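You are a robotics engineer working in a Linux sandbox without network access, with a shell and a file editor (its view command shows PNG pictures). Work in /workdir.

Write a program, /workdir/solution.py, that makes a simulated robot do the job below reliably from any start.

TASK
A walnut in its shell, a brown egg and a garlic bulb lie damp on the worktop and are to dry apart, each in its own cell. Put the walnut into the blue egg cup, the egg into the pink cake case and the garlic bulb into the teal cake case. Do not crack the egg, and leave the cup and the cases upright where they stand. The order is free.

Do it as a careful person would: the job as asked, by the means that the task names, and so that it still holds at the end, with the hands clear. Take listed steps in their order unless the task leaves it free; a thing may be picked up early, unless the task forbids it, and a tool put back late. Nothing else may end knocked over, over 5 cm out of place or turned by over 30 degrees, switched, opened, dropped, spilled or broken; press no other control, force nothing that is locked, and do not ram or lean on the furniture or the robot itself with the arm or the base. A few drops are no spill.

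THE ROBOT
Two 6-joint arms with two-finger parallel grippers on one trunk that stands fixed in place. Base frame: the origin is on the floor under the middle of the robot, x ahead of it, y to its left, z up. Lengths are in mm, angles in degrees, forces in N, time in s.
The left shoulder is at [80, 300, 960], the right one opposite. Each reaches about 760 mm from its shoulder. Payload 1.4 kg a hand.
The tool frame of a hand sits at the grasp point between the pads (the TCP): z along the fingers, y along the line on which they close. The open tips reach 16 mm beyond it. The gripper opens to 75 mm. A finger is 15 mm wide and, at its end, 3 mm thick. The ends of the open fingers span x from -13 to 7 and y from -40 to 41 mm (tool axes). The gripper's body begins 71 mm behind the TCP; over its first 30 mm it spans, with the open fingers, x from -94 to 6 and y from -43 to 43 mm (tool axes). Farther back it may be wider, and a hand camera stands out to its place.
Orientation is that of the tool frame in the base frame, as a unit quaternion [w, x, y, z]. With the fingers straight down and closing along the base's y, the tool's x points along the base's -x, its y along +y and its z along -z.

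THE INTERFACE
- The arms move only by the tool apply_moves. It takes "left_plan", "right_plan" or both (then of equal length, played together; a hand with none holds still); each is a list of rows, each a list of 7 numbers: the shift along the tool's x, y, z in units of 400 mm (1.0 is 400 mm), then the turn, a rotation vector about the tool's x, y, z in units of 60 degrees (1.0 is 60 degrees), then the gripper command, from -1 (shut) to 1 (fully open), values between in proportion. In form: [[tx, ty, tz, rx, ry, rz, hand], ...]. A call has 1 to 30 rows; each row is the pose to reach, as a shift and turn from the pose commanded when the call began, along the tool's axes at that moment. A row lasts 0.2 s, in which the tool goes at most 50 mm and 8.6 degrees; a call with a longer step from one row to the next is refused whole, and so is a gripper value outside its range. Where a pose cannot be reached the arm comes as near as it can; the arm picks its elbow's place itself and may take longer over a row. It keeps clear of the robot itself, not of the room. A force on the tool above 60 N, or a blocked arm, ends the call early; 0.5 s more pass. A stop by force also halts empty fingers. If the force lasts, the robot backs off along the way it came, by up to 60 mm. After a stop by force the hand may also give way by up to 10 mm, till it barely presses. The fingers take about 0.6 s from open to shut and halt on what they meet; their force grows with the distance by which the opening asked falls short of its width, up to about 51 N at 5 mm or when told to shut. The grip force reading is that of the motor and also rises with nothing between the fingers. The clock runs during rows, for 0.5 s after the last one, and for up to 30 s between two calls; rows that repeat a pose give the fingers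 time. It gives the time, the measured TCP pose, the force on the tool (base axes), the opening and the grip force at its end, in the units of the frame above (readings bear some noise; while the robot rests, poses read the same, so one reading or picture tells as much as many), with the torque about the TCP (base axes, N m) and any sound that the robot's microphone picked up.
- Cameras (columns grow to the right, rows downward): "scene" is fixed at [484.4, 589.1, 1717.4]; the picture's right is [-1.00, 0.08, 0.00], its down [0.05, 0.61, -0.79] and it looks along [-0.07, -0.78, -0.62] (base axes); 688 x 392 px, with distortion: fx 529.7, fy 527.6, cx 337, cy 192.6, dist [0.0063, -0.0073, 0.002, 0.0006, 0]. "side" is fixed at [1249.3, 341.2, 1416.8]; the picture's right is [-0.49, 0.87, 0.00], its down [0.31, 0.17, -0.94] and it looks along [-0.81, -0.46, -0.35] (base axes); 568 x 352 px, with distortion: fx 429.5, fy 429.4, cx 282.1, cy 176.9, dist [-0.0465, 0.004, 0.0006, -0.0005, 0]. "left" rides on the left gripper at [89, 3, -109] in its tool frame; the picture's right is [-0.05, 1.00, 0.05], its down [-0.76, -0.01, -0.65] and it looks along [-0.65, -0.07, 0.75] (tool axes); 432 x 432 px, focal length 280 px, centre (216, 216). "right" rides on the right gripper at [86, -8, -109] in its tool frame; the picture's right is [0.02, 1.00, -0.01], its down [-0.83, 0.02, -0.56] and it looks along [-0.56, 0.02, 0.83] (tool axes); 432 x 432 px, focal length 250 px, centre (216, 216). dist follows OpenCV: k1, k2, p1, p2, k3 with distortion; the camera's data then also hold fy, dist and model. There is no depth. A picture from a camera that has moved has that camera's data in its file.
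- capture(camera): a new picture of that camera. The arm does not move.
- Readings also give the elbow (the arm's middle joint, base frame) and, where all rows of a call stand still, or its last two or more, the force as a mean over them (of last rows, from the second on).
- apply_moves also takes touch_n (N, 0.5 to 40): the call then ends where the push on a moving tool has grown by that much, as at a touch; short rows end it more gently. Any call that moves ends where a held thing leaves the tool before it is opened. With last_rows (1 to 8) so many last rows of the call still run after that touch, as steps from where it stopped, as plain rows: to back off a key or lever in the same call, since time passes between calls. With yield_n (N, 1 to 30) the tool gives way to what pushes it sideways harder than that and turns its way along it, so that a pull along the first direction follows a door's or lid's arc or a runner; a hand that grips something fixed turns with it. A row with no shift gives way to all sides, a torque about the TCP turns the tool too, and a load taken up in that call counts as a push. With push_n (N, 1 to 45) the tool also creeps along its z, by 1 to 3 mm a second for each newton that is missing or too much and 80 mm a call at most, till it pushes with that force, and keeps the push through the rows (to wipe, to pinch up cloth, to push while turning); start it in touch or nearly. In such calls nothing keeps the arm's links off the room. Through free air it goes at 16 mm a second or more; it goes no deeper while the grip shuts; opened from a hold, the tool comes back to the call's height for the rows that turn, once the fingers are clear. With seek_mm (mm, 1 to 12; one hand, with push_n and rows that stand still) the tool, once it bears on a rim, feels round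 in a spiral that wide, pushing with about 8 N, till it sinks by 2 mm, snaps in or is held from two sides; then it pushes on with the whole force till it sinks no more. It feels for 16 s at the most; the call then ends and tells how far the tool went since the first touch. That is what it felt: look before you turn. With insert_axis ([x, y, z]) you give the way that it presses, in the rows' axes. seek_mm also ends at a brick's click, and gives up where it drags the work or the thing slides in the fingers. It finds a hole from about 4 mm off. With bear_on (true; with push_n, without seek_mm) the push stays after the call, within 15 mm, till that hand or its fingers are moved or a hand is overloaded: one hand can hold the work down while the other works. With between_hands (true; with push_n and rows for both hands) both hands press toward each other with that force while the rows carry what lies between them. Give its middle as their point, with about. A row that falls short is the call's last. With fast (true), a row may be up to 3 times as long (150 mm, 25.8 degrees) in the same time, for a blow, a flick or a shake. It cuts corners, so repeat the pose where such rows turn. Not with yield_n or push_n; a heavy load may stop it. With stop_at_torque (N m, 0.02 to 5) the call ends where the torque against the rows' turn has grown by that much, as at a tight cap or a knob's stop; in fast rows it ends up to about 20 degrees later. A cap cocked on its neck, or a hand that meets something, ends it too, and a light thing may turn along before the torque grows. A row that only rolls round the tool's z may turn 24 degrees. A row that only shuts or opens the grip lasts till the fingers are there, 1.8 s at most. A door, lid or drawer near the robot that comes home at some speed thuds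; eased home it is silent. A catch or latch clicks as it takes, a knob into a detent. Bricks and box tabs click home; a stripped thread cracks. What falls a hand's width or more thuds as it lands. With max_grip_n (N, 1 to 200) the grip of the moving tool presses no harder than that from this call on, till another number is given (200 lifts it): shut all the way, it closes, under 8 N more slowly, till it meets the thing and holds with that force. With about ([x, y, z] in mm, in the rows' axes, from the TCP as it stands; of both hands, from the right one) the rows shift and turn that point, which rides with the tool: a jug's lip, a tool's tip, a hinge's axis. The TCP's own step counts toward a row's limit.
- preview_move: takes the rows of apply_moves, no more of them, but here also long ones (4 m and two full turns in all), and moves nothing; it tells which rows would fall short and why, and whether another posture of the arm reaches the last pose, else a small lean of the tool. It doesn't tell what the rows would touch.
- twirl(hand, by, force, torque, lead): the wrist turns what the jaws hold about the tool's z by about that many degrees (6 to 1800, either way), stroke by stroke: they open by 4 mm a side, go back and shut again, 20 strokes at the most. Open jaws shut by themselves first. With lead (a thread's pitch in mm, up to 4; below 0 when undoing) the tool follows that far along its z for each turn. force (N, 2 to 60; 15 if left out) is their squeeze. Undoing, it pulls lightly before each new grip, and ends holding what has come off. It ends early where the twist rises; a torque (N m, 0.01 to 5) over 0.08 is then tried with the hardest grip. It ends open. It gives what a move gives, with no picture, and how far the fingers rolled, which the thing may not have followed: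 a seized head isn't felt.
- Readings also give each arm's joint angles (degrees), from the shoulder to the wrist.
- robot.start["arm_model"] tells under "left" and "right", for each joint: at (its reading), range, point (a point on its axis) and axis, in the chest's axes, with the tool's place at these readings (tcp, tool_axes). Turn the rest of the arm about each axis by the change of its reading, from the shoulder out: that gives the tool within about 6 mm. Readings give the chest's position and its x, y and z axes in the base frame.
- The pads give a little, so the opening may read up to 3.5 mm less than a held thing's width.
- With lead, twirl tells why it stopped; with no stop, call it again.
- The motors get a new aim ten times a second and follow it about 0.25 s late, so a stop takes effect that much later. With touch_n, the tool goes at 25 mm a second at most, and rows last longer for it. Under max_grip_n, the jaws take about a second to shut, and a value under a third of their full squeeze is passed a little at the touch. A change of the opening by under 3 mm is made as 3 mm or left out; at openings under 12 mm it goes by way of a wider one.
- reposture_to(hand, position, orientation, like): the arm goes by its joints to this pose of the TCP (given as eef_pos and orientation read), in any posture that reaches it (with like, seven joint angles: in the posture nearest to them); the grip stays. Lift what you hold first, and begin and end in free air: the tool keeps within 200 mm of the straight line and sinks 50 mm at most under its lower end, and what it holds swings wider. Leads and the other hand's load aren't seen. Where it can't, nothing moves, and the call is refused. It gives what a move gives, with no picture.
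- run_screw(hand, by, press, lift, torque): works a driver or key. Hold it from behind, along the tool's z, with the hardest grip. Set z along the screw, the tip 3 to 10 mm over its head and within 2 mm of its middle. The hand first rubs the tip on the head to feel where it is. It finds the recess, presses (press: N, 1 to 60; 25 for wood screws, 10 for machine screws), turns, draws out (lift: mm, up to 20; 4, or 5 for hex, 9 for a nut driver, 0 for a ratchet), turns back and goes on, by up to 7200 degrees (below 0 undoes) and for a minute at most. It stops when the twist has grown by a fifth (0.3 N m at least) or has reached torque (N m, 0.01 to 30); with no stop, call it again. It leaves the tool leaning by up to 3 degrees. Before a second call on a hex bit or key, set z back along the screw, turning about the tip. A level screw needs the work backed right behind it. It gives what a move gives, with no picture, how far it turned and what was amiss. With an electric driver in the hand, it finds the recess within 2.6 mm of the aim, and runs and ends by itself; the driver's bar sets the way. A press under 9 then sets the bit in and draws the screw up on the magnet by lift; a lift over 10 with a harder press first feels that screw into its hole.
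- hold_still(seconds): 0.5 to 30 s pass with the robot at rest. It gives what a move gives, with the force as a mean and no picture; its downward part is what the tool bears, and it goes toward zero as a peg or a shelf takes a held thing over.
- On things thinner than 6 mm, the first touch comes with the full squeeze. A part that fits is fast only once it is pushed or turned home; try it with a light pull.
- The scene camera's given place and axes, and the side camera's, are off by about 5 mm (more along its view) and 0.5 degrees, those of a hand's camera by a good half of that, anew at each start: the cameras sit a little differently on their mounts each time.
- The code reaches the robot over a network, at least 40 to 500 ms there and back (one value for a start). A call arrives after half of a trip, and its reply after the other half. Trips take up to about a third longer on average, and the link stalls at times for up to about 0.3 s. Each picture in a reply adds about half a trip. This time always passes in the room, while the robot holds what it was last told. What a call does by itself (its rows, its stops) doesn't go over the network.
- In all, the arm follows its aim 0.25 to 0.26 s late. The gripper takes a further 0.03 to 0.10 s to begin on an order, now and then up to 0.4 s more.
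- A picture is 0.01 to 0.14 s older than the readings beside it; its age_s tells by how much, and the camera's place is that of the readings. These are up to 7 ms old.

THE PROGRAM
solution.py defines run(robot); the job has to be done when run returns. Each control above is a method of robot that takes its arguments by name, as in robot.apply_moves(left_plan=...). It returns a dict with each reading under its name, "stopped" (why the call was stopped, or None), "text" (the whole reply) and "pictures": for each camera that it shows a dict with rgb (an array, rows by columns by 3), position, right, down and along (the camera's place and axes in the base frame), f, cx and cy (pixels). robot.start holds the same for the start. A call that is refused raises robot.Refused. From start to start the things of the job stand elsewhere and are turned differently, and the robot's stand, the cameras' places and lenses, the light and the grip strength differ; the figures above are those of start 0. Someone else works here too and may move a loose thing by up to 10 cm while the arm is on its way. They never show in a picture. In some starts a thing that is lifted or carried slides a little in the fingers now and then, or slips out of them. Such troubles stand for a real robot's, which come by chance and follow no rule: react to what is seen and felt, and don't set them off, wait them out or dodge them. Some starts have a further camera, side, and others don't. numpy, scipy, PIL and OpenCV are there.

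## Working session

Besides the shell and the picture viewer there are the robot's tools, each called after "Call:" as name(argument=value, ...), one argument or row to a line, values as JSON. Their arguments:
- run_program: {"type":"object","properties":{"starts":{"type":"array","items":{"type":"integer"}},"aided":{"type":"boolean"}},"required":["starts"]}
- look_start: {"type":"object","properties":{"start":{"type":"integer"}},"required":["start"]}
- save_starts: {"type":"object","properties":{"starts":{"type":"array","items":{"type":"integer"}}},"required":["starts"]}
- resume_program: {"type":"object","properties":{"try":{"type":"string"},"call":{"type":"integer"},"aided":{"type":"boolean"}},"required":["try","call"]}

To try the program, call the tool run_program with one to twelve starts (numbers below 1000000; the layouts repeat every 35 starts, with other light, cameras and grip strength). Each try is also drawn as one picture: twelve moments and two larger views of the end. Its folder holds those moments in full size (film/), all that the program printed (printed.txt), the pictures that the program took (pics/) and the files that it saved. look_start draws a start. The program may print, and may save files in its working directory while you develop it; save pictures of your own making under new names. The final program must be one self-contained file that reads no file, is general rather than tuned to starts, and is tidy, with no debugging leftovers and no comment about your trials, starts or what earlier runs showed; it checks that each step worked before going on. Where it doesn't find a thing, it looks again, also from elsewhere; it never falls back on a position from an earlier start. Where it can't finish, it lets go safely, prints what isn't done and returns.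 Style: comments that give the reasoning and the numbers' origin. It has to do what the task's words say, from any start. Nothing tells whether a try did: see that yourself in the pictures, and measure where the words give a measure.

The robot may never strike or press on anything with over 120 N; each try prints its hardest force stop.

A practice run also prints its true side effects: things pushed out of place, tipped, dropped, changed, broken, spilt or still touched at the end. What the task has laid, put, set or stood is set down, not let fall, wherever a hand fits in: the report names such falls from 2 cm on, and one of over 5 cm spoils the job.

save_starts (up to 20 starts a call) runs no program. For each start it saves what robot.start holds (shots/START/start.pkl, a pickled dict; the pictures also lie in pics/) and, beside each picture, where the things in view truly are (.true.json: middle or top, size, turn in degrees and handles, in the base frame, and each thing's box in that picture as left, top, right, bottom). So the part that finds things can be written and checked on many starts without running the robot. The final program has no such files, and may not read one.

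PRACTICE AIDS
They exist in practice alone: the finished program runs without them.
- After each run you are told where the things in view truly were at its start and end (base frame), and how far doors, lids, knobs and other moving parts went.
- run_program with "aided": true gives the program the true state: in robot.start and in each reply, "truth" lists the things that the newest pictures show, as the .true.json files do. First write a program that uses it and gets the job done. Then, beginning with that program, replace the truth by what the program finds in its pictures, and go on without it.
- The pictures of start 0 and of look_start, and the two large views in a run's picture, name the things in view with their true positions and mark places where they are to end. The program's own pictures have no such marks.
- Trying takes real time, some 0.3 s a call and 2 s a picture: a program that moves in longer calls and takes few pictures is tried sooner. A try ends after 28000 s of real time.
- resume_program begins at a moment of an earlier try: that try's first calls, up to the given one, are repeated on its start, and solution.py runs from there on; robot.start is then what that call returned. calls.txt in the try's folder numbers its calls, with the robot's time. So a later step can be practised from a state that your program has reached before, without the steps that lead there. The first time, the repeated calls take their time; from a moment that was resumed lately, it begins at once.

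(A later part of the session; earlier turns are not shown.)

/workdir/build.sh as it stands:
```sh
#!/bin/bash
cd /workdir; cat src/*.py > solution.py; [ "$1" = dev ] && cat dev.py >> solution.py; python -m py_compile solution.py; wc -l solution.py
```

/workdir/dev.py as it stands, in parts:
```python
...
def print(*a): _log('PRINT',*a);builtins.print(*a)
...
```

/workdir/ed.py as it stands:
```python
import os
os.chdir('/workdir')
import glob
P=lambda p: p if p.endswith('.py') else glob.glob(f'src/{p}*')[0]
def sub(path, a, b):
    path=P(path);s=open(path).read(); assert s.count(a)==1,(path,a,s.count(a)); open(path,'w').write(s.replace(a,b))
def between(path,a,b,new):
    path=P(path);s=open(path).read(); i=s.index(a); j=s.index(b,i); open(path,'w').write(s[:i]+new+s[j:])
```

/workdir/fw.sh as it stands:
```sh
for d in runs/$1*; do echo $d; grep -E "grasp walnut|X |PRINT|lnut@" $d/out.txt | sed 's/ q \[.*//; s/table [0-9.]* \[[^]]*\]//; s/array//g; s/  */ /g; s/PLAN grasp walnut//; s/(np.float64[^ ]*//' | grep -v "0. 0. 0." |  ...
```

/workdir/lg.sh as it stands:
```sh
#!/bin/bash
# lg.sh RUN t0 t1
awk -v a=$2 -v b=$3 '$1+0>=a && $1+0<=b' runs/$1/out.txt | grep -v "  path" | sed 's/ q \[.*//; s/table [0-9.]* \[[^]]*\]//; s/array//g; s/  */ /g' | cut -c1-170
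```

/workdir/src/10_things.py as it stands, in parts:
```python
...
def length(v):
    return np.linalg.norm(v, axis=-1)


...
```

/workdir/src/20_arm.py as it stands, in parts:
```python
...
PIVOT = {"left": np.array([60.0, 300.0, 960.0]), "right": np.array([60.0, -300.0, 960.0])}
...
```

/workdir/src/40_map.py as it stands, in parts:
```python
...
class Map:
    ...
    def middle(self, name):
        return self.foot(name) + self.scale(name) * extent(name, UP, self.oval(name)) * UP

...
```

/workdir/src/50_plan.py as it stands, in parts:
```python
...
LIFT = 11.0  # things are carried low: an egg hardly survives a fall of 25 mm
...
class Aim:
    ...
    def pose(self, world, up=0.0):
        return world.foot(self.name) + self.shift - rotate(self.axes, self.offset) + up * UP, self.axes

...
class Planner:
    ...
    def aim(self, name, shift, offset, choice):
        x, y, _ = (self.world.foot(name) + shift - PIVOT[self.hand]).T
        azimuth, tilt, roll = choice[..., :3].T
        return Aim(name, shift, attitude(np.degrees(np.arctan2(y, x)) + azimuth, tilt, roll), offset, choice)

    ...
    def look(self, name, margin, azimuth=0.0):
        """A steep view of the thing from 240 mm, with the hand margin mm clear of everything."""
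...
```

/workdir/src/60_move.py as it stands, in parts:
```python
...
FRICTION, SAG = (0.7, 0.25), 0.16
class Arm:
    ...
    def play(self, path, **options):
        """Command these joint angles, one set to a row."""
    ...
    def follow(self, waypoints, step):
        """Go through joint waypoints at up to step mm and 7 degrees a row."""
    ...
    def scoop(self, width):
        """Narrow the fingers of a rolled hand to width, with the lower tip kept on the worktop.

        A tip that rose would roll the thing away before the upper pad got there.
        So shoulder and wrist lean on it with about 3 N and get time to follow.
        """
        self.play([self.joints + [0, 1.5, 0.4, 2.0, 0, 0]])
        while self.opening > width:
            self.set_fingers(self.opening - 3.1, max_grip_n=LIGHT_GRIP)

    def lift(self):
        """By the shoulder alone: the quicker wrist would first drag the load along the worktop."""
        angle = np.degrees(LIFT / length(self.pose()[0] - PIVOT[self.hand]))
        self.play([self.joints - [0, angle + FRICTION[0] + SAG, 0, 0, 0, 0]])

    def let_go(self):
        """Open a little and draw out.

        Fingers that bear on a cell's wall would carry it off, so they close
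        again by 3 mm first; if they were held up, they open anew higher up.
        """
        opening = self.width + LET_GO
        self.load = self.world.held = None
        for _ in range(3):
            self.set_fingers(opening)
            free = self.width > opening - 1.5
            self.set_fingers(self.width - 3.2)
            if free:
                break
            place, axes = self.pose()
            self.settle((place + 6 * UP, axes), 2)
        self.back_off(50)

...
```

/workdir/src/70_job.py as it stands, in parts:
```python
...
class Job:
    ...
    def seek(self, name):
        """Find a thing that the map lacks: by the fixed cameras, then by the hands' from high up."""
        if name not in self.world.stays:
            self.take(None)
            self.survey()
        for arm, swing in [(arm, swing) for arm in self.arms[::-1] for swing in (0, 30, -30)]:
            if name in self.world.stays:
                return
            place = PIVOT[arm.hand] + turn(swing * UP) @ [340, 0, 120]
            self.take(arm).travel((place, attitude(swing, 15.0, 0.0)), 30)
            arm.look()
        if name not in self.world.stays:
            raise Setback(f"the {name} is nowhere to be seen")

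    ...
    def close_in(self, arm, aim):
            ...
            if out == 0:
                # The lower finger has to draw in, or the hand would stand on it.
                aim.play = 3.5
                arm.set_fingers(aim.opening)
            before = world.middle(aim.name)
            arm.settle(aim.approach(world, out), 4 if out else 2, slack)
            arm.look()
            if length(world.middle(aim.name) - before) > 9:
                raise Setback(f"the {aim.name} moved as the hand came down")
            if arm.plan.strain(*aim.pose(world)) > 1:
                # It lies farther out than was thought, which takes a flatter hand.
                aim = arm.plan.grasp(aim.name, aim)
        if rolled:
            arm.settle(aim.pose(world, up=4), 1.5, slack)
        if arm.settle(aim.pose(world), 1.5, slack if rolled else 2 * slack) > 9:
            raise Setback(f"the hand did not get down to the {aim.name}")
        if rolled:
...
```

```bash
cd /workdir && cat > t_seen.py <<'E'
import glob,re,collections,pickle,numpy as np
C=collections.Counter()
for f in sorted(glob.glob('runs/02[3-9]*/out.txt')+glob.glob('runs/03[0-3]*/out.txt')+glob.glob('runs/04*/out.txt')):
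    cur=None
    for l in open(f):
        w=l.split()
        if 'PLAN grasp' in l:
            if cur is None or 'settle' not in cur[2]: cur=[w[3],'','']
        elif 'PLAN' in l or 'PRINT' in l: cur=None
        elif cur and 'settle' in l: cur[2]='settle'
        elif cur and len(w)>4 and w[1]=='VIEW' and cur[2]: cur[1]+='1' if cur[0][0] in w[4] else '0'
        elif cur and 'fingers (0,)' in l:
            C[cur[0],cur[1],float(w[3])>15]+=1
            if '0' in cur[1]: print(f,w[0],cur[:2],w[3])
            cur=None
print(C)
np.set_printoptions(precision=1,suppress=True)
for d in sorted(glob.glob('runs/045*')):
    st,log=pickle.load(open(d+'/log.pkl','rb'));T=[int(l.split()[0]) for l in open(d+'/out.txt') if 'LIFT' in l]
    M=[(kw,r) for k,kw,r in log if k=='apply_moves']
    for (k0,a),(k1,b) in zip(M,M[1:]):
        if 'max_grip_n' in k0 and 'max_grip_n' not in k1 and round(b['time']) in T: print(d[-3:],np.subtract(b['right_joint angles'],a['right_joint angles'])[[1,3,4,5,6]],np.subtract(b['right_eef_pos'],a['right_eef_pos']))
E
python t_seen.py
```

```text
runs/024_start101/out.txt 37 ['walnut', '101'] 25.6
runs/032_start38/out.txt 50 ['egg', '1100'] 41.1
runs/032_start39/out.txt 154 ['garlic', '00'] 42.7
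runs/033_start50/out.txt 28 ['garlic', '10'] 39.9
runs/045_start331/out.txt 94 ['walnut', '0000'] 0.0
Counter({('egg', '11', True): 78, ('garlic', '11', True): 41, ('walnut', '11', True): 40, ('walnut', '1111', True): 20, ('walnut', '1111', False): 9, ('walnut', '111', False): 6, ('walnut', '111', True): 5, ('egg', '1111', True): 2, ('walnut', '101', True): 1, ('egg', '1100', True): 1, ('garlic', '00', True): 1, ('garlic', '10', True): 1, ('walnut', '0000', False): 1})
156 [-0.3 -0.1  0.2  0.   0.1] [-0.4  0.5  3.1]
156 [-0.5 -0.1  0.7  0.   0.1] [ 0.  -1.2  4.2]
261 [-0.3 -0.5  0.6 -0.1  0.1] [-0.1 -1.3  4.2]
261 [-0.8  1.1 -0.5  0.   0. ] [-0.6  0.   2.3]
276 [-0.4 -1.   0.7  0.1  0. ] [-0.2  0.3  9.5]
296 [-1.5  0.6  0.6  0.   0. ] [-2.8 -0.4 10.3]
296 [-0.7  0.4  0.1  0.  -0.1] [-0.9  1.5  5.4]
311 [-0.4 -0.6  0.7 -0.1  0. ] [-0.5 -0.8  7.4]
331 [-0.8  1.1 -0.2  0.   0. ] [-1.7 -0.3  1.5]
381 [-0.6  0.   0.4  0.   0.1] [-1.1 -0.3  5.6]
381 [-1.4  0.   0.3  0.1  0. ] [-0.9  0.3  9.3]
381 [-0.4 -0.1  0.2  0.1  0. ] [-0.6  0.8  3.6]
t66 [-1.2 -0.1  0.4 -0.1  0. ] [-0.8  0.9  8.1]
t66 [-0.5 -1.   1.   0.   0. ] [-1.   0.   8.3]
t66 [-0.9  0.5  0.   0.1  0. ] [-1.5 -0.9  6.1]
t66 [-0.7 -0.4  0.3  0.   0. ] [0.3 0.1 8.9]
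```

```bash
cd /workdir && python - <<'E'
from ed import *
between('60','        angle = np.degrees(LIFT','    def let_go','''        goal, command = self.pose()[0][2] + LIFT, self.joints - [0, FRICTION[0] + SAG, 0, 0, 0, 0]
        for _ in range(3):
            place, _ = self.pose()
            if place[2] < goal - 4:
                command[1] -= np.degrees((goal - place[2]) / length(place - PIVOT[self.hand]))
                self.follow([command], 14)

''')
sub('60','self.play([self.joints + [0, 1.5, 0.4, 2.0, 0, 0]])','self.follow([self.joints + [0, 1.5, 0.4, 2.0, 0, 0]], 35)')
sub('70','''            arm.look()
            if length(world.middle(aim.name) - before) > 9:
''','''            # Fingers and their shadow may hide it, so only the first look of the first try must show it.
            missed = aim.name not in arm.look() and out == 20 and not self.setbacks[aim.name]
            if missed or length(world.middle(aim.name) - before) > 9:
''')
sub('70','moved as the hand came down','was not in its place as the hand came down')
E
./build.sh dev; grep -n "self.play(\|\.play(" src/*.py | cut -c1-140
```

```text
1541 solution.py
src/60_move.py:69:        self.play(path[1:])
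src/60_move.py:79:        self.play(np.transpose([np.interp(ticks, clock, angles) for angles in fine.T]))
src/60_move.py:137:        self.play([self.command], **options)
```

Call:
run_program(
  starts=[294,300,290,303,283,284,286,346,261,281,282,285],
  aided=true,
)

```text
start 294: the program ran to its end; ended at 150 s after 138 calls; force stops 0; side effects: none; picture: runs/046_start294/film.png
truly, at the start (base frame, mm): walnut middle [734.0, -60.0, 915.0], turned 146.0 degrees; egg cup middle [481.0, 7.0, 924.0], turned -173.0 degrees; egg middle [530.0, -312.0, 920.0], turned -65.0 degrees; silicone cake case middle [515.0, -148.0, 915.0], turned 30.0 degrees; garlic middle [546.0, -459.0, 919.0], turned -23.0 degrees; silicone cake case middle [686.0, -423.0, 915.0], turned -94.0 degrees; dishwasher program dial middle [349.0, -214.0, 768.0], turned to 0.0 degrees (shut 0.0, open 240.0); dishwasher start button middle [343.0, -464.0, 762.0], slid to -0.0 (shut 0.0, open 2.0); dishwasher power button middle [365.0, -115.0, 762.0], slid to -0.0 (shut 0.0, open 2.0); checked tea towel middle [385.0, 137.0, 590.0], its own corners [[371.0, 234.0, 344.0], [411.0, 46.0, 337.0], [409.0, 34.0, 520.0], [378.0, 230.0, 518.0]], 4% lying open; right sink cupboard door middle [437.0, 258.0, 491.0], turned to 12.6 degrees (shut 0.0, open 80.0); dishwasher door middle [391.0, -301.0, 458.0], turned to -0.0 degrees (shut 0.0, open 88.0)
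truly, at the end (base frame, mm): walnut middle [480.0, 7.0, 937.0], turned 115.0 degrees; egg cup middle [481.0, 7.0, 924.0], turned -173.0 degrees; egg middle [517.0, -149.0, 929.0], turned -2.0 degrees; silicone cake case middle [514.0, -146.0, 915.0], turned 30.0 degrees; garlic middle [686.0, -428.0, 921.0], turned -34.0 degrees; silicone cake case middle [686.0, -425.0, 915.0], turned -96.0 degrees; dishwasher program dial middle [349.0, -214.0, 768.0], turned to 0.0 degrees (shut 0.0, open 240.0); dishwasher start button middle [343.0, -464.0, 762.0], slid to -0.0 (shut 0.0, open 2.0); dishwasher power button middle [365.0, -115.0, 762.0], slid to -0.0 (shut 0.0, open 2.0)
truly, parts that move: dishwasher program dial turns from 0 (shut) to 240 (open) degrees: 0 at the start, 0 to 0 on the way, 0 at the end; dishwasher start button slides from 0 (shut) to 2 (open) mm: -0 at the start, -0 to -0 on the way, -0 at the end; dishwasher power button slides from 0 (shut) to 2 (open) mm: -0 at the start, -0 to -0 on the way, -0 at the end; right sink cupboard door turns from 0 (shut) to 80 (open) degrees: 12.6 at the start, 12.6 to 12.6 on the way, 12.6 at the end; dishwasher door turns from 0 (shut) to 88 (open) degrees: -0 at the start, -0 to -0 on the way, -0 at the end

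start 300: the program ran to its end; ended at 120 s after 113 calls; force stops 0; side effects: none; picture: runs/046_start300/film.png
truly, at the start (base frame, mm): walnut middle [703.0, 14.0, 927.0], turned -125.0 degrees; egg cup middle [548.0, 38.0, 936.0], turned -150.0 degrees; egg middle [673.0, -212.0, 932.0], turned -64.0 degrees; silicone cake case middle [589.0, -344.0, 927.0], turned 30.0 degrees; garlic middle [484.0, -394.0, 932.0], turned 151.0 degrees; silicone cake case middle [767.0, -370.0, 927.0], turned -14.0 degrees; dishwasher program dial middle [369.0, -194.0, 780.0], turned to 0.0 degrees (shut 0.0, open 240.0); dishwasher start button middle [354.0, -444.0, 774.0], slid to -0.0 (shut 0.0, open 2.0); dishwasher power button middle [388.0, -96.0, 774.0], slid to -0.0 (shut 0.0, open 2.0); checked tea towel middle [450.0, 169.0, 602.0], its own corners [[462.0, 265.0, 356.0], [448.0, 73.0, 349.0], [447.0, 64.0, 532.0], [467.0, 262.0, 530.0]], 4% lying open; right sink cupboard door middle [532.0, 273.0, 503.0], turned to 0.0 degrees (shut 0.0, open 80.0); dishwasher door middle [407.0, -283.0, 470.0], turned to -0.0 degrees (shut 0.0, open 88.0)
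truly, at the end (base frame, mm): walnut middle [550.0, 35.0, 949.0], turned -128.0 degrees; egg cup middle [548.0, 39.0, 936.0], turned -150.0 degrees; egg middle [590.0, -343.0, 945.0], turned -35.0 degrees; silicone cake case middle [589.0, -344.0, 927.0], turned 35.0 degrees; garlic middle [768.0, -368.0, 934.0], turned -175.0 degrees; silicone cake case middle [770.0, -371.0, 927.0], turned -13.0 degrees; dishwasher program dial middle [369.0, -194.0, 780.0], turned to 0.0 degrees (shut 0.0, open 240.0); dishwasher start button middle [354.0, -444.0, 774.0], slid to -0.0 (shut 0.0, open 2.0); dishwasher power button middle [388.0, -96.0, 774.0], slid to -0.0 (shut 0.0, open 2.0)
truly, parts that move: dishwasher program dial turns from 0 (shut) to 240 (open) degrees: 0 at the start, 0 to 0 on the way, 0 at the end; dishwasher start button slides from 0 (shut) to 2 (open) mm: -0 at the start, -0 to -0 on the way, -0 at the end; dishwasher power button slides from 0 (shut) to 2 (open) mm: -0 at the start, -0 to -0 on the way, -0 at the end; right sink cupboard door turns from 0 (shut) to 80 (open) degrees: 0 at the start, 0 to 0 on the way, 0 at the end; dishwasher door turns from 0 (shut) to 88 (open) degrees: -0 at the start, -0 to -0 on the way, -0 at the end

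start 290: the program ran to its end; ended at 205 s after 158 calls; force stops 0; side effects: none; picture: runs/046_start290/film.png
truly, at the start (base frame, mm): walnut middle [572.0, 11.0, 920.0], turned -145.0 degrees; egg cup middle [572.0, -88.0, 930.0], turned -37.0 degrees; egg middle [789.0, -188.0, 926.0], turned 29.0 degrees; silicone cake case middle [569.0, -175.0, 921.0], turned 169.0 degrees; garlic middle [524.0, -325.0, 926.0], turned 121.0 degrees; silicone cake case middle [814.0, -367.0, 921.0], turned -123.0 degrees; dishwasher start button middle [386.0, -417.0, 768.0], slid to -0.0 (shut 0.0, open 2.0); dishwasher program dial middle [387.0, -167.0, 774.0], turned to 0.0 degrees (shut 0.0, open 240.0); checked tea towel middle [447.0, 201.0, 596.0], its own corners [[453.0, 297.0, 350.0], [450.0, 104.0, 342.0], [450.0, 96.0, 526.0], [458.0, 294.0, 524.0]], 4% lying open; right sink cupboard door middle [522.0, 309.0, 497.0], turned to 0.0 degrees (shut 0.0, open 80.0); dishwasher door middle [430.0, -254.0, 464.0], turned to -0.0 degrees (shut 0.0, open 88.0)
truly, at the end (base frame, mm): walnut middle [572.0, -89.0, 942.0], turned -151.0 degrees; egg cup middle [572.0, -89.0, 930.0], turned -37.0 degrees; egg middle [569.0, -175.0, 939.0], turned 16.0 degrees; silicone cake case middle [570.0, -178.0, 921.0], turned 171.0 degrees; garlic middle [814.0, -365.0, 932.0], turned 143.0 degrees; silicone cake case middle [814.0, -367.0, 921.0], turned -123.0 degrees; dishwasher program dial middle [387.0, -167.0, 774.0], turned to 0.0 degrees (shut 0.0, open 240.0); dishwasher start button middle [386.0, -417.0, 768.0], slid to -0.0 (shut 0.0, open 2.0); dishwasher power button middle [400.0, -67.0, 768.0], slid to -0.0 (shut 0.0,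 open 2.0)
truly, parts that move: dishwasher start button slides from 0 (shut) to 2 (open) mm: -0 at the start, -0 to -0 on the way, -0 at the end; dishwasher program dial turns from 0 (shut) to 240 (open) degrees: 0 at the start, 0 to 0 on the way, 0 at the end; right sink cupboard door turns from 0 (shut) to 80 (open) degrees: 0 at the start, 0 to 0 on the way, 0 at the end; dishwasher door turns from 0 (shut) to 88 (open) degrees: -0 at the start, -0 to -0 on the way, -0 at the end; dishwasher power button slides from 0 (shut) to 2 (open) mm: -0 at the start, -0 to -0 on the way, -0 at the end
Setback: the right arm fell short of its aim.

start 303: the program ran to its end; ended at 326 s after 295 calls; force stops 0; side effects: egg broken; picture: runs/046_start303/film.png
truly, at the start (base frame, mm): walnut middle [626.0, 22.0, 915.0], turned 160.0 degrees; egg cup middle [506.0, 30.0, 925.0], turned 159.0 degrees; egg middle [765.0, -89.0, 921.0], turned 89.0 degrees; silicone cake case middle [524.0, -101.0, 916.0], turned 91.0 degrees; garlic middle [476.0, -397.0, 920.0], turned -156.0 degrees; silicone cake case middle [767.0, -336.0, 916.0], turned 88.0 degrees; dishwasher start button middle [369.0, -385.0, 762.0], slid to -0.0 (shut 0.0, open 2.0); dishwasher program dial middle [375.0, -135.0, 768.0], turned to 0.0 degrees (shut 0.0, open 240.0); checked tea towel middle [441.0, 232.0, 591.0], its own corners [[449.0, 328.0, 345.0], [442.0, 135.0, 337.0], [442.0, 127.0, 521.0], [454.0, 325.0, 519.0]], 4% lying open; right sink cupboard door middle [518.0, 339.0, 492.0], turned to 0.0 degrees (shut 0.0, open 80.0); dishwasher door middle [416.0, -222.0, 459.0], turned to -0.0 degrees (shut 0.0, open 88.0)
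truly, at the end (base frame, mm): walnut middle [506.0, 32.0, 938.0], turned 150.0 degrees; egg cup middle [505.0, 30.0, 925.0], turned 159.0 degrees; egg middle [-12922.0, -364577.0, -59989.0], turned 89.0 degrees; silicone cake case middle [524.0, -101.0, 916.0], turned 91.0 degrees; garlic middle [764.0, -333.0, 923.0], turned -145.0 degrees; silicone cake case middle [767.0, -334.0, 916.0], turned 90.0 degrees; dishwasher start button middle [369.0, -385.0, 762.0], slid to -0.0 (shut 0.0, open 2.0); dishwasher program dial middle [375.0, -135.0, 768.0], turned to 0.0 degrees (shut 0.0, open 240.0); dishwasher power button middle [389.0, -35.0, 762.0], slid to -0.0 (shut 0.0, open 2.0)
truly, parts that move: dishwasher start button slides from 0 (shut) to 2 (open) mm: -0 at the start, -0 to -0 on the way, -0 at the end; dishwasher program dial turns from 0 (shut) to 240 (open) degrees: 0 at the start, 0 to 0 on the way, 0 at the end; right sink cupboard door turns from 0 (shut) to 80 (open) degrees: 0 at the start, 0 to 0 on the way, 0 at the end; dishwasher door turns from 0 (shut) to 88 (open) degrees: -0 at the start, -0 to -0 on the way, -0 at the end; dishwasher power button slides from 0 (shut) to 2 (open) mm: -0 at the start, -0 to -0 on the way, -0 at the end; kettle lid turns from 0 (shut) to 82 (open) degrees: -0 at the start, -0 to -0 on the way, -0 at the end
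Setback: stopped in row 1 (right hand): the held thing left the tool; the commanded pose is now the measured one.
Setback: the fingers shut to 25 mm on the egg, not to 46.
Setback: the fingers shut to 6 mm on the egg, not to 50.
Setback: the fingers shut to 0 mm on the egg, not to 48.
Setback: the fingers shut to 1 mm on the egg, not to 48.
Setback: the fingers shut to 0 mm on the egg, not to 48.
Not done: the egg is not in the pink case.

start 283: the program ran to its end; ended at 157 s after 146 calls; force stops 0; side effects: none; picture: runs/046_start283/film.png
truly, at the start (base frame, mm): walnut middle [663.0, -84.0, 933.0], turned 22.0 degrees; egg cup middle [571.0, 69.0, 942.0], turned -84.0 degrees; egg middle [738.0, -74.0, 940.0], turned 165.0 degrees; silicone cake case middle [589.0, -139.0, 935.0], turned -88.0 degrees; garlic middle [570.0, -283.0, 939.0], turned 102.0 degrees; silicone cake case middle [764.0, -196.0, 935.0], turned 178.0 degrees; dishwasher start button middle [358.0, -377.0, 780.0], slid to -0.0 (shut 0.0, open 2.0); dishwasher program dial middle [357.0, -127.0, 786.0], turned to 0.0 degrees (shut 0.0, open 240.0); checked tea towel middle [413.0, 241.0, 609.0], its own corners [[418.0, 337.0, 363.0], [417.0, 145.0, 355.0], [417.0, 136.0, 539.0], [423.0, 334.0, 537.0]], 4% lying open; right sink cupboard door middle [487.0, 350.0, 510.0], turned to 0.0 degrees (shut 0.0, open 80.0); dishwasher door middle [401.0, -213.0, 477.0], turned to -0.0 degrees (shut 0.0, open 88.0)
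truly, at the end (base frame, mm): walnut middle [572.0, 69.0, 954.0], turned 22.0 degrees; egg cup middle [571.0, 69.0, 942.0], turned -84.0 degrees; egg middle [590.0, -138.0, 947.0], turned 178.0 degrees; silicone cake case middle [588.0, -138.0, 935.0], turned -88.0 degrees; garlic middle [770.0, -194.0, 941.0], turned 113.0 degrees; silicone cake case middle [767.0, -195.0, 935.0], turned 177.0 degrees; dishwasher start button middle [358.0, -377.0, 780.0], slid to -0.0 (shut 0.0, open 2.0); dishwasher program dial middle [357.0, -127.0, 786.0], turned to 0.0 degrees (shut 0.0, open 240.0); dishwasher power button middle [369.0, -27.0, 780.0], slid to -0.0 (shut 0.0, open 2.0)
truly, parts that move: dishwasher start button slides from 0 (shut) to 2 (open) mm: -0 at the start, -0 to -0 on the way, -0 at the end; dishwasher program dial turns from 0 (shut) to 240 (open) degrees: 0 at the start, 0 to 0 on the way, 0 at the end; right sink cupboard door turns from 0 (shut) to 80 (open) degrees: 0 at the start, 0 to 0 on the way, 0 at the end; dishwasher door turns from 0 (shut) to 88 (open) degrees: -0 at the start, -0 to -0 on the way, -0 at the end; dishwasher power button slides from 0 (shut) to 2 (open) mm: -0 at the start, -0 to -0 on the way, -0 at the end

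start 284: the program ran to its end; ended at 156 s after 147 calls; force stops 0; side effects: none; picture: runs/046_start284/film.png
truly, at the start (base frame, mm): walnut middle [707.0, 113.0, 933.0], turned 135.0 degrees; egg cup middle [536.0, 103.0, 943.0], turned -88.0 degrees; egg middle [621.0, -58.0, 940.0], turned -8.0 degrees; silicone cake case middle [538.0, -90.0, 934.0], turned 7.0 degrees; garlic middle [604.0, -220.0, 939.0], turned 94.0 degrees; silicone cake case middle [748.0, -182.0, 934.0], turned -153.0 degrees; dishwasher start button middle [373.0, -342.0, 780.0], slid to -0.0 (shut 0.0, open 2.0); dishwasher program dial middle [351.0, -93.0, 786.0], turned to 0.0 degrees (shut 0.0, open 240.0); checked tea towel middle [376.0, 279.0, 608.0], its own corners [[373.0, 375.0, 362.0], [388.0, 183.0, 355.0], [389.0, 174.0, 538.0], [378.0, 372.0, 537.0]], 4% lying open; right sink cupboard door middle [441.0, 393.0, 510.0], turned to 0.0 degrees (shut 0.0, open 80.0); kettle base middle [327.0, -728.0, 930.0], turned -99.0 degrees; dishwasher door middle [402.0, -175.0, 476.0], turned to -0.0 degrees (shut 0.0, open 88.0)
truly, at the end (base frame, mm): walnut middle [534.0, 103.0, 957.0], turned 146.0 degrees; egg cup middle [536.0, 103.0, 943.0], turned -88.0 degrees; egg middle [538.0, -91.0, 954.0], turned 20.0 degrees; silicone cake case middle [538.0, -90.0, 934.0], turned 7.0 degrees; garlic middle [751.0, -181.0, 941.0], turned 91.0 degrees; silicone cake case middle [749.0, -181.0, 934.0], turned -152.0 degrees; dishwasher start button middle [373.0, -342.0, 780.0], slid to -0.0 (shut 0.0, open 2.0); dishwasher program dial middle [351.0, -93.0, 786.0], turned to 0.0 degrees (shut 0.0, open 240.0); checked tea towel middle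 [376.0, 279.0, 608.0], its own corners [[373.0, 375.0, 362.0], [388.0, 183.0, 355.0], [389.0, 174.0, 538.0], [378.0, 372.0, 537.0]], 4% lying open; kettle base middle [327.0, -728.0, 930.0], turned -99.0 degrees
truly, parts that move: dishwasher start button slides from 0 (shut) to 2 (open) mm: -0 at the start, -0 to -0 on the way, -0 at the end; dishwasher program dial turns from 0 (shut) to 240 (open) degrees: 0 at the start, 0 to 0 on the way, 0 at the end; right sink cupboard door turns from 0 (shut) to 80 (open) degrees: 0 at the start, 0 to 0 on the way, 0 at the end; dishwasher door turns from 0 (shut) to 88 (open) degrees: -0 at the start, -0 to -0 on the way, -0 at the end; kettle lid turns from 0 (shut) to 82 (open) degrees: -0 at the start, -0 to -0 on the way, -0 at the end

start 286: the program ran to its end; ended at 158 s after 147 calls; force stops 0; side effects: none; picture: runs/046_start286/film.png
truly, at the start (base frame, mm): walnut middle [714.0, -90.0, 919.0], turned -178.0 degrees; egg cup middle [556.0, -50.0, 928.0], turned -149.0 degrees; egg middle [676.0, -218.0, 925.0], turned -60.0 degrees; silicone cake case middle [530.0, -205.0, 920.0], turned -163.0 degrees; garlic middle [489.0, -382.0, 924.0], turned -24.0 degrees; silicone cake case middle [617.0, -525.0, 920.0], turned 74.0 degrees; dishwasher program dial middle [347.0, -218.0, 772.0], turned to 0.0 degrees (shut 0.0, open 240.0); dishwasher start button middle [328.0, -468.0, 766.0], slid to -0.0 (shut 0.0, open 2.0); dishwasher power button middle [367.0, -120.0, 766.0], slid to -0.0 (shut 0.0, open 2.0); checked tea towel middle [434.0, 144.0, 594.0], its own corners [[447.0, 239.0, 348.0], [430.0, 47.0, 341.0], [429.0, 39.0, 524.0], [452.0, 236.0, 522.0]], 4%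 lying open; right sink cupboard door middle [517.0, 246.0, 495.0], turned to 0.0 degrees (shut 0.0, open 80.0); dishwasher door middle [384.0, -308.0, 462.0], turned to -0.0 degrees (shut 0.0, open 88.0)
truly, at the end (base frame, mm): walnut middle [558.0, -49.0, 942.0], turned -117.0 degrees; egg cup middle [557.0, -48.0, 928.0], turned -149.0 degrees; egg middle [533.0, -206.0, 937.0], turned -20.0 degrees; silicone cake case middle [532.0, -205.0, 920.0], turned -164.0 degrees; garlic middle [617.0, -525.0, 927.0], turned -67.0 degrees; silicone cake case middle [617.0, -525.0, 920.0], turned 76.0 degrees; dishwasher program dial middle [347.0, -218.0, 772.0], turned to 0.0 degrees (shut 0.0, open 240.0); dishwasher start button middle [328.0, -468.0, 766.0], slid to -0.0 (shut 0.0, open 2.0); dishwasher power button middle [367.0, -120.0, 766.0], slid to -0.0 (shut 0.0, open 2.0)
truly, parts that move: dishwasher program dial turns from 0 (shut) to 240 (open) degrees: 0 at the start, 0 to 0 on the way, 0 at the end; dishwasher start button slides from 0 (shut) to 2 (open) mm: -0 at the start, -0 to -0 on the way, -0 at the end; dishwasher power button slides from 0 (shut) to 2 (open) mm: -0 at the start, -0 to -0 on the way, -0 at the end; right sink cupboard door turns from 0 (shut) to 80 (open) degrees: 0 at the start, 0 to 0 on the way, 0 at the end; dishwasher door turns from 0 (shut) to 88 (open) degrees: -0 at the start, -0 to -0 on the way, -0 at the end
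Setback: the garlic was not in its place as the hand came down.

start 346: the program ran to its end; ended at 214 s after 204 calls; force stops 0; side effects: none; picture: runs/046_start346/film.png
truly, at the start (base frame, mm): walnut middle [768.0, -69.0, 932.0], turned 34.0 degrees; egg cup middle [465.0, 86.0, 942.0], turned -171.0 degrees; egg middle [586.0, -250.0, 938.0], turned -122.0 degrees; silicone cake case middle [456.0, -205.0, 933.0], turned -63.0 degrees; garlic middle [485.0, -404.0, 937.0], turned -117.0 degrees; silicone cake case middle [601.0, -443.0, 933.0], turned 140.0 degrees; dishwasher start button middle [312.0, -405.0, 779.0], slid to -0.0 (shut 0.0, open 2.0); dishwasher program dial middle [317.0, -155.0, 785.0], turned to 0.0 degrees (shut 0.0, open 240.0); checked tea towel middle [382.0, 211.0, 607.0], its own corners [[389.0, 308.0, 361.0], [384.0, 115.0, 354.0], [383.0, 106.0, 537.0], [394.0, 305.0, 536.0]], 4% lying open; right sink cupboard door middle [459.0, 319.0, 509.0], turned to 0.0 degrees (shut 0.0, open 80.0); dishwasher door middle [358.0, -243.0, 475.0], turned to -0.0 degrees (shut 0.0, open 88.0)
truly, at the end (base frame, mm): walnut middle [466.0, 87.0, 956.0], turned 26.0 degrees; egg cup middle [465.0, 86.0, 942.0], turned -171.0 degrees; egg middle [457.0, -205.0, 951.0], turned -167.0 degrees; silicone cake case middle [456.0, -205.0, 933.0], turned -63.0 degrees; garlic middle [600.0, -443.0, 941.0], turned -116.0 degrees; silicone cake case middle [601.0, -443.0, 933.0], turned 140.0 degrees; dishwasher start button middle [312.0, -405.0, 779.0], slid to -0.0 (shut 0.0, open 2.0); dishwasher program dial middle [317.0, -155.0, 785.0], turned to 0.0 degrees (shut 0.0, open 240.0); dishwasher power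 button middle [331.0, -56.0, 779.0], slid to -0.0 (shut 0.0, open 2.0); checked tea towel middle [382.0, 211.0, 607.0], its own corners [[389.0, 308.0, 361.0], [384.0, 115.0, 354.0], [383.0, 106.0, 537.0], [394.0, 305.0, 536.0]], 4% lying open
truly, parts that move: dishwasher start button slides from 0 (shut) to 2 (open) mm: -0 at the start, -0 to -0 on the way, -0 at the end; dishwasher program dial turns from 0 (shut) to 240 (open) degrees: 0 at the start, 0 to 0 on the way, 0 at the end; right sink cupboard door turns from 0 (shut) to 80 (open) degrees: 0 at the start, 0 to 0 on the way, 0 at the end; dishwasher door turns from 0 (shut) to 88 (open) degrees: -0 at the start, -0 to -0 on the way, -0 at the end; dishwasher power button slides from 0 (shut) to 2 (open) mm: -0 at the start, -0 to -0 on the way, -0 at the end
Setback: stopped in row 1 (right hand): the held thing left the tool; the commanded pose is now the measured one.

start 261: the program ran to its end; ended at 221 s after 174 calls; force stops 0; side effects: none; picture: runs/046_start261/film.png
truly, at the start (base frame, mm): walnut middle [796.0, -49.0, 915.0], turned 3.0 degrees; egg cup middle [736.0, 15.0, 924.0], turned 175.0 degrees; egg middle [716.0, -125.0, 921.0], turned -41.0 degrees; silicone cake case middle [538.0, -129.0, 916.0], turned -150.0 degrees; garlic middle [586.0, -316.0, 920.0], turned -136.0 degrees; silicone cake case middle [789.0, -308.0, 916.0], turned 178.0 degrees; dishwasher start button middle [424.0, -383.0, 763.0], slid to -0.0 (shut 0.0, open 2.0); dishwasher program dial middle [411.0, -133.0, 769.0], turned to 0.0 degrees (shut 0.0, open 240.0); dishwasher power button middle [418.0, -33.0, 763.0], slid to -0.0 (shut 0.0, open 2.0); checked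 tea towel middle [450.0, 237.0, 591.0], its own corners [[451.0, 334.0, 345.0], [459.0, 141.0, 337.0], [459.0, 133.0, 521.0], [456.0, 331.0, 519.0]], 4% lying open; right sink cupboard door middle [519.0, 350.0, 492.0], turned to 0.0 degrees (shut 0.0, open 80.0); dishwasher door middle [459.0, -217.0, 459.0], turned to -0.0 degrees (shut 0.0, open 88.0)
truly, at the end (base frame, mm): walnut middle [736.0, 12.0, 936.0], turned -34.0 degrees; egg cup middle [735.0, 12.0, 924.0], turned 175.0 degrees; egg middle [540.0, -126.0, 929.0], turned 24.0 degrees; silicone cake case middle [538.0, -128.0, 916.0], turned -150.0 degrees; garlic middle [786.0, -306.0, 923.0], turned -126.0 degrees; silicone cake case middle [789.0, -307.0, 916.0], turned 179.0 degrees; dishwasher start button middle [424.0, -383.0, 763.0], slid to -0.0 (shut 0.0, open 2.0); dishwasher program dial middle [411.0, -133.0, 769.0], turned to 0.0 degrees (shut 0.0, open 240.0); dishwasher power button middle [418.0, -33.0, 763.0], slid to -0.0 (shut 0.0, open 2.0)
truly, parts that move: dishwasher start button slides from 0 (shut) to 2 (open) mm: -0 at the start, -0 to -0 on the way, -0 at the end; dishwasher program dial turns from 0 (shut) to 240 (open) degrees: 0 at the start, 0 to 0 on the way, 0 at the end; dishwasher power button slides from 0 (shut) to 2 (open) mm: -0 at the start, -0 to -0 on the way, -0 at the end; right sink cupboard door turns from 0 (shut) to 80 (open) degrees: 0 at the start, 0 to 0 on the way, 0 at the end; dishwasher door turns from 0 (shut) to 88 (open) degrees: -0 at the start, -0 to -0 on the way, -0 at the end

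start 281: the program ran to its end; ended at 135 s after 112 calls; force stops 0; side effects: none; picture: runs/046_start281/film.png
truly, at the start (base frame, mm): walnut middle [569.0, -223.0, 928.0], turned 37.0 degrees; egg cup middle [523.0, -120.0, 937.0], turned 52.0 degrees; egg middle [699.0, -250.0, 934.0], turned -54.0 degrees; silicone cake case middle [447.0, -221.0, 929.0], turned -178.0 degrees; garlic middle [529.0, -350.0, 933.0], turned 134.0 degrees; silicone cake case middle [545.0, -525.0, 929.0], turned 161.0 degrees; dishwasher program dial middle [278.0, -263.0, 781.0], turned to 0.0 degrees (shut 0.0, open 240.0); checked tea towel middle [330.0, 106.0, 604.0], its own corners [[334.0, 202.0, 358.0], [336.0, 10.0, 350.0], [335.0, 1.0, 534.0], [339.0, 199.0, 532.0]], 4% lying open; right sink cupboard door middle [403.0, 216.0, 505.0], turned to 0.0 degrees (shut 0.0, open 80.0); dishwasher door middle [323.0, -349.0, 472.0], turned to -0.0 degrees (shut 0.0, open 88.0)
truly, at the end (base frame, mm): walnut middle [523.0, -120.0, 950.0], turned 31.0 degrees; egg cup middle [523.0, -120.0, 937.0], turned 52.0 degrees; egg middle [447.0, -220.0, 945.0], turned 1.0 degrees; silicone cake case middle [448.0, -220.0, 929.0], turned -177.0 degrees; garlic middle [543.0, -524.0, 937.0], turned 117.0 degrees; silicone cake case middle [545.0, -525.0, 929.0], turned 161.0 degrees
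truly, parts that move: dishwasher program dial turns from 0 (shut) to 240 (open) degrees: 0 at the start, 0 to 0 on the way, 0 at the end; right sink cupboard door turns from 0 (shut) to 80 (open) degrees: 0 at the start, 0 to 0 on the way, 0 at the end; dishwasher door turns from 0 (shut) to 88 (open) degrees: -0 at the start, -0 to -0 on the way, -0 at the end

start 282: the program ran to its end; ended at 120 s after 105 calls; force stops 0; side effects: none; picture: runs/046_start282/film.png
truly, at the start (base frame, mm): walnut middle [630.0, -57.0, 923.0], turned 133.0 degrees; egg cup middle [562.0, 90.0, 932.0], turned -149.0 degrees; egg middle [597.0, -162.0, 930.0], turned -159.0 degrees; silicone cake case middle [411.0, -131.0, 925.0], turned 107.0 degrees; garlic middle [542.0, -346.0, 929.0], turned -128.0 degrees; silicone cake case middle [670.0, -327.0, 925.0], turned 157.0 degrees; dishwasher start button middle [274.0, -357.0, 770.0], slid to -0.0 (shut 0.0, open 2.0); dishwasher program dial middle [255.0, -108.0, 776.0], turned to 0.0 degrees (shut 0.0, open 240.0); plug middle [883.0, 333.0, 926.0], turned -59.0 degrees; checked tea towel middle [260.0, 249.0, 599.0], its own corners [[240.0, 344.0, 353.0], [292.0, 159.0, 345.0], [291.0, 148.0, 529.0], [247.0, 341.0, 527.0]], 4% lying open; dishwasher door middle [305.0, -191.0, 467.0], turned to -0.0 degrees (shut 0.0, open 88.0); right sink cupboard door middle [304.0, 372.0, 500.0], turned to 10.6 degrees (shut 0.0, open 80.0)
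truly, at the end (base frame, mm): walnut middle [561.0, 89.0, 944.0], turned -175.0 degrees; egg cup middle [561.0, 89.0, 932.0], turned -149.0 degrees; egg middle [406.0, -131.0, 937.0], turned -159.0 degrees; silicone cake case middle [409.0, -130.0, 925.0], turned 108.0 degrees; garlic middle [672.0, -324.0, 933.0], turned -138.0 degrees; silicone cake case middle [672.0, -327.0, 925.0], turned 158.0 degrees; dishwasher program dial middle [255.0, -108.0, 776.0], turned to 0.0 degrees (shut 0.0, open 240.0); dishwasher power button middle [260.0, -7.0, 770.0], slid to -0.0 (shut 0.0, open 2.0); checked tea towel middle [260.0, 249.0, 599.0], its own corners [[240.0, 344.0, 353.0], [292.0, 159.0, 345.0], [291.0, 148.0, 529.0], [247.0, 341.0, 527.0]], 4% lying open
truly, parts that move: dishwasher start button slides from 0 (shut) to 2 (open) mm: -0 at the start, -0 to -0 on the way, -0 at the end; dishwasher program dial turns from 0 (shut) to 240 (open) degrees: 0 at the start, 0 to 0 on the way, 0 at the end; dishwasher door turns from 0 (shut) to 88 (open) degrees: -0 at the start, -0 to -0 on the way, -0 at the end; right sink cupboard door turns from 0 (shut) to 80 (open) degrees: 10.6 at the start, 10.6 to 10.6 on the way, 10.6 at the end; dishwasher power button slides from 0 (shut) to 2 (open) mm: -0 at the start, -0 to -0 on the way, -0 at the end

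start 285: the program ran to its end; ended at 111 s after 105 calls; force stops 0; side effects: none; picture: runs/046_start285/film.png
truly, at the start (base frame, mm): walnut middle [611.0, -19.0, 923.0], turned 134.0 degrees; egg cup middle [444.0, 55.0, 932.0], turned 24.0 degrees; egg middle [702.0, -180.0, 930.0], turned 10.0 degrees; silicone cake case middle [475.0, -105.0, 925.0], turned 153.0 degrees; garlic middle [512.0, -378.0, 929.0], turned -10.0 degrees; silicone cake case middle [663.0, -341.0, 925.0], turned -161.0 degrees; dishwasher start button middle [258.0, -349.0, 771.0], slid to -0.0 (shut 0.0, open 2.0); kettle lid middle [172.0, -731.0, 1124.0], turned to -0.0 degrees (shut 0.0, open 82.0); kettle base middle [172.0, -728.0, 921.0], turned -105.0 degrees; kettle middle [164.0, -758.0, 1024.0], turned -105.0 degrees; checked tea towel middle [324.0, 268.0, 599.0], its own corners [[331.0, 365.0, 353.0], [326.0, 172.0, 346.0], [326.0, 163.0, 529.0], [336.0, 362.0, 527.0]], 4% lying open
truly, at the end (base frame, mm): walnut middle [444.0, 55.0, 944.0], turned 132.0 degrees; egg cup middle [444.0, 55.0, 932.0], turned 24.0 degrees; egg middle [476.0, -103.0, 940.0], turned 8.0 degrees; silicone cake case middle [476.0, -103.0, 925.0], turned 144.0 degrees; garlic middle [663.0, -344.0, 932.0], turned -6.0 degrees; silicone cake case middle [663.0, -341.0, 925.0], turned -162.0 degrees; kettle lid middle [172.0, -731.0, 1124.0], turned to -0.0 degrees (shut 0.0, open 82.0); kettle base middle [172.0, -728.0, 921.0], turned -105.0 degrees; kettle middle [164.0, -758.0, 1024.0], turned -105.0 degrees; checked tea towel middle [324.0, 268.0, 599.0], its own corners [[331.0, 365.0, 353.0], [326.0, 172.0, 346.0], [326.0, 163.0, 529.0], [336.0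, 362.0, 527.0]], 4% lying open
truly, parts that move: dishwasher start button slides from 0 (shut) to 2 (open) mm: -0 at the start, -0 to -0 on the way, -0 at the end; kettle lid turns from 0 (shut) to 82 (open) degrees: -0 at the start, -0 to -0 on the way, -0 at the end
```

```bash
cd /workdir && ./lg.sh 046_start303 15 75 | grep -v "PLAN look" | sed 's/(np.float64[^ ]*//' | cut -c1-125 | head -44; cat > t_86.py <<'E'
import pickle,sys,numpy as np
st,log=pickle.load(open(f'runs/{sys.argv[1]}/log.pkl','rb'))
for i,(k,kw,r) in enumerate(log):
    if k=='apply_moves' and float(sys.argv[2])<r['time']<float(sys.argv[3]):
        h='right' if 'right_plan' in kw else 'left'
        print(i+1,r['time'],len(kw[h+'_plan']),np.round(np.array(kw[h+'_plan'][-1][:6])*[400,400,400,60,60,60],1).tolist(),r[h+'_joint angles'],r[h+'_eef_pos'],r[h+'_gripper_width'],r[h+'_gripper_force'])
E
grep -h LIFT runs/046*/out.txt | grep -o "[a-z]*@.*" | sed 's/@[-0-9]*,[-0-9]*,/ /' | sort | tr '\n' ' '; grep -B4 -A1 "fell short" runs/046_start290/out.txt | cut -c1-200;  grep -B5 "not in its" runs/046_start286/out.txt | sed 's/table.*\]//' | cut -c1-100
```

```text
17 VIEW 7 right ..e... 
17 PLAN grasp egg right r 728 [ 13.9 63.6 -30.8 1.3 0. 7.8 10.4] slope 27 w 45.8 strain [0.] gaps [ 0. 66.2]
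19 settle err [-2. -1.3 6.5] Fz 0.8 
21 settle err [-1.3 -0.3 2. ] Fz -2.3 
21 VIEW 8 right ..e... 
23 settle err [-1.7 0. 1.3] Fz 0.0 
23 VIEW 9 right ..e... 
23 PLAN grasp egg right r 730 [ 13.3 65.5 -35. 2.2 0. 8.8 11. ] slope 31 w 45.0 strain [0.] gaps [ 0. 61.1]
25 fingers  52.1 0.0 tcp [741.3 -92.6 36.2] 
27 settle err [-1. -2.4 -0.7] Fz 1.3 
27 VIEW 10 right ..e... 
28 settle err [-1.7 0.5 -0.8] Fz -2.8 
30 settle err [-0.2 0.5 1.1] Fz -1.1 
30 VIEW 11 right ..e... 
32 fingers  48.8 0.0 tcp [750.4 -92.7 26.5] 
34 fingers  45.8 0.1 tcp [750.2 -93. 25.6] 
35 !! heard: crash
35 !! stopped in row 1 (right hand): the held thing left the tool; the commanded pose is now the measured one
35 PRINT Setback: stopped in row 1 (right hand): the held thing left the tool; the commanded pose is now the measured one.
38 settle err [ 4.4 0.9 -5.5] Fz 0.5 egg@-12922,-364577,-60890/0
42 VIEW 12 scene wbepgt 
42 VIEW 13 side wbepgt 
45 VIEW 14 right w..p.. 
48 VIEW 15 right w.e... 
48 PLAN grasp egg right r 734 [ 17.5 66.8 -37.9 2.9 0. 8.7 10.8] slope 34 w 45.0 strain [0.] gaps [ 0.1 61.5]
52 VIEW 16 right ..e... {'egg': ([742.1, -95.9])} 
52 PLAN grasp egg right r 712 [ 8.9 60.9 -25. -0.9 0. 7. 9.5] slope 22 w 43.5 strain [-0.] gaps [ 0.6 70.5]
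54 VIEW 17 right ..e... 
54 PLAN grasp egg right r 712 [ 10.8 61.5 -25.6 -0.3 0. 6.6 10.7] slope 22 w 46.2 strain [0.] gaps [ 0.2 70.9]
56 settle err [-2.9 -0.8 7.4] Fz 0.7 
58 settle err [-2.5 2.4 2.5] Fz -1.0 
58 VIEW 18 right ..e... 
60 settle err [-0.8 2.1 1.8] Fz -1.2 
60 VIEW 19 right ..e... 
62 fingers  53.0 0.2 tcp [732.4 -99.3 36.4] 
64 settle err [0.2 0.5 0.8] Fz 0.7 
64 VIEW 20 right ...... 
66 settle err [1.4 1.2 0.5] Fz -0.7 
68 settle err [1.4 1.2 4.4] Fz 2.2 
68 VIEW 21 right ...... 
70 fingers  50.0 0.2 tcp [ 739.3 -102.6 26.7] 
72 fingers  46.7 0.0 tcp [ 738.9 -102.6 26.3] 
73 fingers  43.9 0.0 tcp [ 738.8 -102.5 25.7] 
74 fingers  40.9 0.1 tcp [ 738.3 -102.3 24.9] 
egg 25/25 egg 26/25 egg 27/23 egg 28/23 egg 29/0 egg 29/0 egg 29/7 egg 30/14 egg 30/6 egg 31/1 egg 32/1 egg 32/1 egg 32/23 egg 33/39 egg 34/2 egg 34/24 lnut 20/3 lnut 21/1 lnut 21/2 lnut 23/0 lnut 23/1 lnut 24/1 lnut 25/1 lnut 26/1 lnut 26/1 lnut 27/1 lnut 27/1 lnut 28/1 lnut 29/2 lnut 30/1 lnut 31/1 lnut 31/33 rlic 26/1 rlic 27/1 rlic 27/1 rlic 27/1 rlic 28/1 rlic 28/1 rlic 29/1 rlic 30/1 rlic 30/82 rlic 31/2 rlic 31/29 rlic 34/2 53   carry [11 13 13 13 13 14 14 14 15 15 14 14 12] 0.0s
57   travel err [ 1.5  3.7 -4.6] egg@641,-255,22/48
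62   settle err [0.7 0.3 2.7] Fz -2.1 egg@641,-258,22/48
64   !! right hand out of reach, approached as far as the arm can: row 1 (row 1: the arm can't take that pose from this posture; short by 0.0 mm and 3.0 degrees)
64 PRINT Setback: the right arm fell short of its aim.
69   settle err [ 2.7 -1.3 -3.7] Fz 4.0 egg@626,-252,19/25
51 VIEW 13 right w...gt   rlic@482,-395,20/2
51 PLAN grasp garlic right r 432 [ 0.  31.9 -0.1 -1.   0.   6.  11. ] slope 0 w 42.3 strain [0.] gap
53   settle err [0.5 2.  6. ] Fz 1.1 rlic@465,-458,19/83
55   settle err [-0.2  1.8  1.6] Fz -0.3 
55 VIEW 14 right w.e.gt )} 
55 PRINT Setback: the garlic was not in its place as the hand came down.
```

```bash
cd /workdir && python t_86.py 046_start303 30 36; grep -h -A2 "^[0-9]* REL egg" runs/0[2-4]*/out.txt | grep fingers | sed 's/np.float64//g; s/[(),]/ /g' | awk 'NR%2==1{printf "%.0f ", $3-$4}'; cat > solution.py <<'E'
def run(robot):
    for f in (7,16):
        r=robot.apply_moves(right_plan=[[0,0,0,0,0,0,-1]],max_grip_n=f)
        print(f,r['right_gripper_width'],r['right_gripper_force'],r['stopped'])
    w=r['right_gripper_width']
    for d in (2.5,2,1.5,1,.5,0):
      for o in (w+7,w+d,w+d-3.1):
        r=robot.apply_moves(right_plan=[[0,0,0,0,0,0,2*o/75-1]],max_grip_n=7)
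        print(round(o,1),r['right_gripper_width'],r['right_gripper_force'],r['stopped'],end=' | ')
        if 'crash' in r['text']: print('crash');return
      print()
E
```

```text
29 30.1 1 [1.2, 1.1, 0.2, -0.2, 0.2, 0.1] [16.5, 67.8, 0.0, 34.0, 6.3, 77.0, -44.9] [765.2, -83.6, 962.3] 52.1 0.0
31 31.0 1 [16.4, 17.1, 3.5, -2.0, 2.2, 0.9] [16.5, 67.7, 0.0, 34.4, 6.1, 76.9, -44.9] [765.2, -84.0, 962.0] 51.9 0.1
32 32.2 1 [0.0, 0.0, 0.0, 0.0, 0.0, 0.0] [16.5, 67.8, 0.0, 34.3, 6.2, 76.9, -44.8] [764.8, -82.9, 960.9] 48.8 0.0
33 33.5 1 [0.0, 0.0, 0.0, 0.0, 0.0, 0.0] [16.5, 67.8, 0.0, 34.4, 6.3, 76.9, -44.8] [764.6, -83.2, 959.9] 45.8 0.1
34 35.1 1 [0.0, 0.0, 0.0, 0.0, 0.0, 0.0] [16.5, 67.7, 0.0, 34.4, 5.7, 77.1, -45.3] [766.1, -84.1, 963.2] 43.1 0.0
0 -0 0 -0 0 -0 0 0 0 0 0 0 0 -0 -0 0 0 0 0 -0 -0 0 -0 0 0 0 0 0 0 0 -0 -0 -0 -0 -0 -0 -0 -0 -0 -0 -0 -0 -0 -0 -0 -0 -0 -0 -0 -0 -0 -0 -0 
```

Call:
resume_program(
  try="046_start303",
  call=33,
)

```text
start 303: the program ran to its end; ended at 51 s after 17 calls; force stops 0; side effects: egg broken; picture: runs/047_start303/film.png
truly, at the start (base frame, mm): walnut middle [626.0, 22.0, 915.0], turned 160.0 degrees; egg cup middle [506.0, 30.0, 925.0], turned 159.0 degrees; egg middle [765.0, -89.0, 921.0], turned 89.0 degrees; silicone cake case middle [524.0, -101.0, 916.0], turned 91.0 degrees; garlic middle [476.0, -397.0, 920.0], turned -156.0 degrees; silicone cake case middle [767.0, -336.0, 916.0], turned 88.0 degrees; dishwasher start button middle [369.0, -385.0, 762.0], slid to -0.0 (shut 0.0, open 2.0); dishwasher program dial middle [375.0, -135.0, 768.0], turned to 0.0 degrees (shut 0.0, open 240.0); checked tea towel middle [441.0, 232.0, 591.0], its own corners [[449.0, 328.0, 345.0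], [442.0, 135.0, 337.0], [442.0, 127.0, 521.0], [454.0, 325.0, 519.0]], 4% lying open; right sink cupboard door middle [518.0, 339.0, 492.0], turned to 0.0 degrees (shut 0.0, open 80.0); dishwasher door middle [416.0, -222.0, 459.0], turned to -0.0 degrees (shut 0.0, open 88.0)
truly, at the end (base frame, mm): walnut middle [626.0, 22.0, 915.0], turned 160.0 degrees; egg cup middle [506.0, 30.0, 925.0], turned 159.0 degrees; egg middle [-12922.0, -364577.0, -59989.0], turned 79.0 degrees; silicone cake case middle [524.0, -101.0, 916.0], turned 91.0 degrees; garlic middle [476.0, -397.0, 920.0], turned -156.0 degrees; silicone cake case middle [767.0, -336.0, 916.0], turned 88.0 degrees; green tea jar middle [895.0, -439.0, 959.0], turned -144.0 degrees; plug middle [1033.0, 167.0, 918.0], turned -69.0 degrees; kitchen roll middle [1025.0, -398.0, 1014.0], turned -52.0 degrees
truly, parts that move: dishwasher start button slides from 0 (shut) to 2 (open) mm: -0 at the start, -0 to -0 on the way, -0 at the end; dishwasher program dial turns from 0 (shut) to 240 (open) degrees: 0 at the start, 0 to 0 on the way, 0 at the end; right sink cupboard door turns from 0 (shut) to 80 (open) degrees: 0 at the start, 0 to 0 on the way, 0 at the end; dishwasher door turns from 0 (shut) to 88 (open) degrees: -0 at the start, -0 to -0 on the way, -0 at the end
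7 43.1 5.7 None
16 42.9 15.3 None
49.9 50.0 0.0 None | 45.4 46.7 0.0 None | 42.3 43.7 0.2 None | 
49.9 49.6 0.1 None | 44.9 46.5 0.1 None | 41.8 42.4 9.5 None | 
49.9 50.2 0.0 None | 44.4 43.9 0.0 None | 41.3 41.6 4.0 None | 
49.9 49.6 0.0 None | 43.9 43.3 0.1 None | 40.8 41.0 3.6 None | 
49.9 49.8 0.1 None | 43.4 43.5 0.1 None | 40.3 40.7 0.0 stopped in row 1 (right hand): the held thing left the tool; the commanded pose is now the measured one | crash
```

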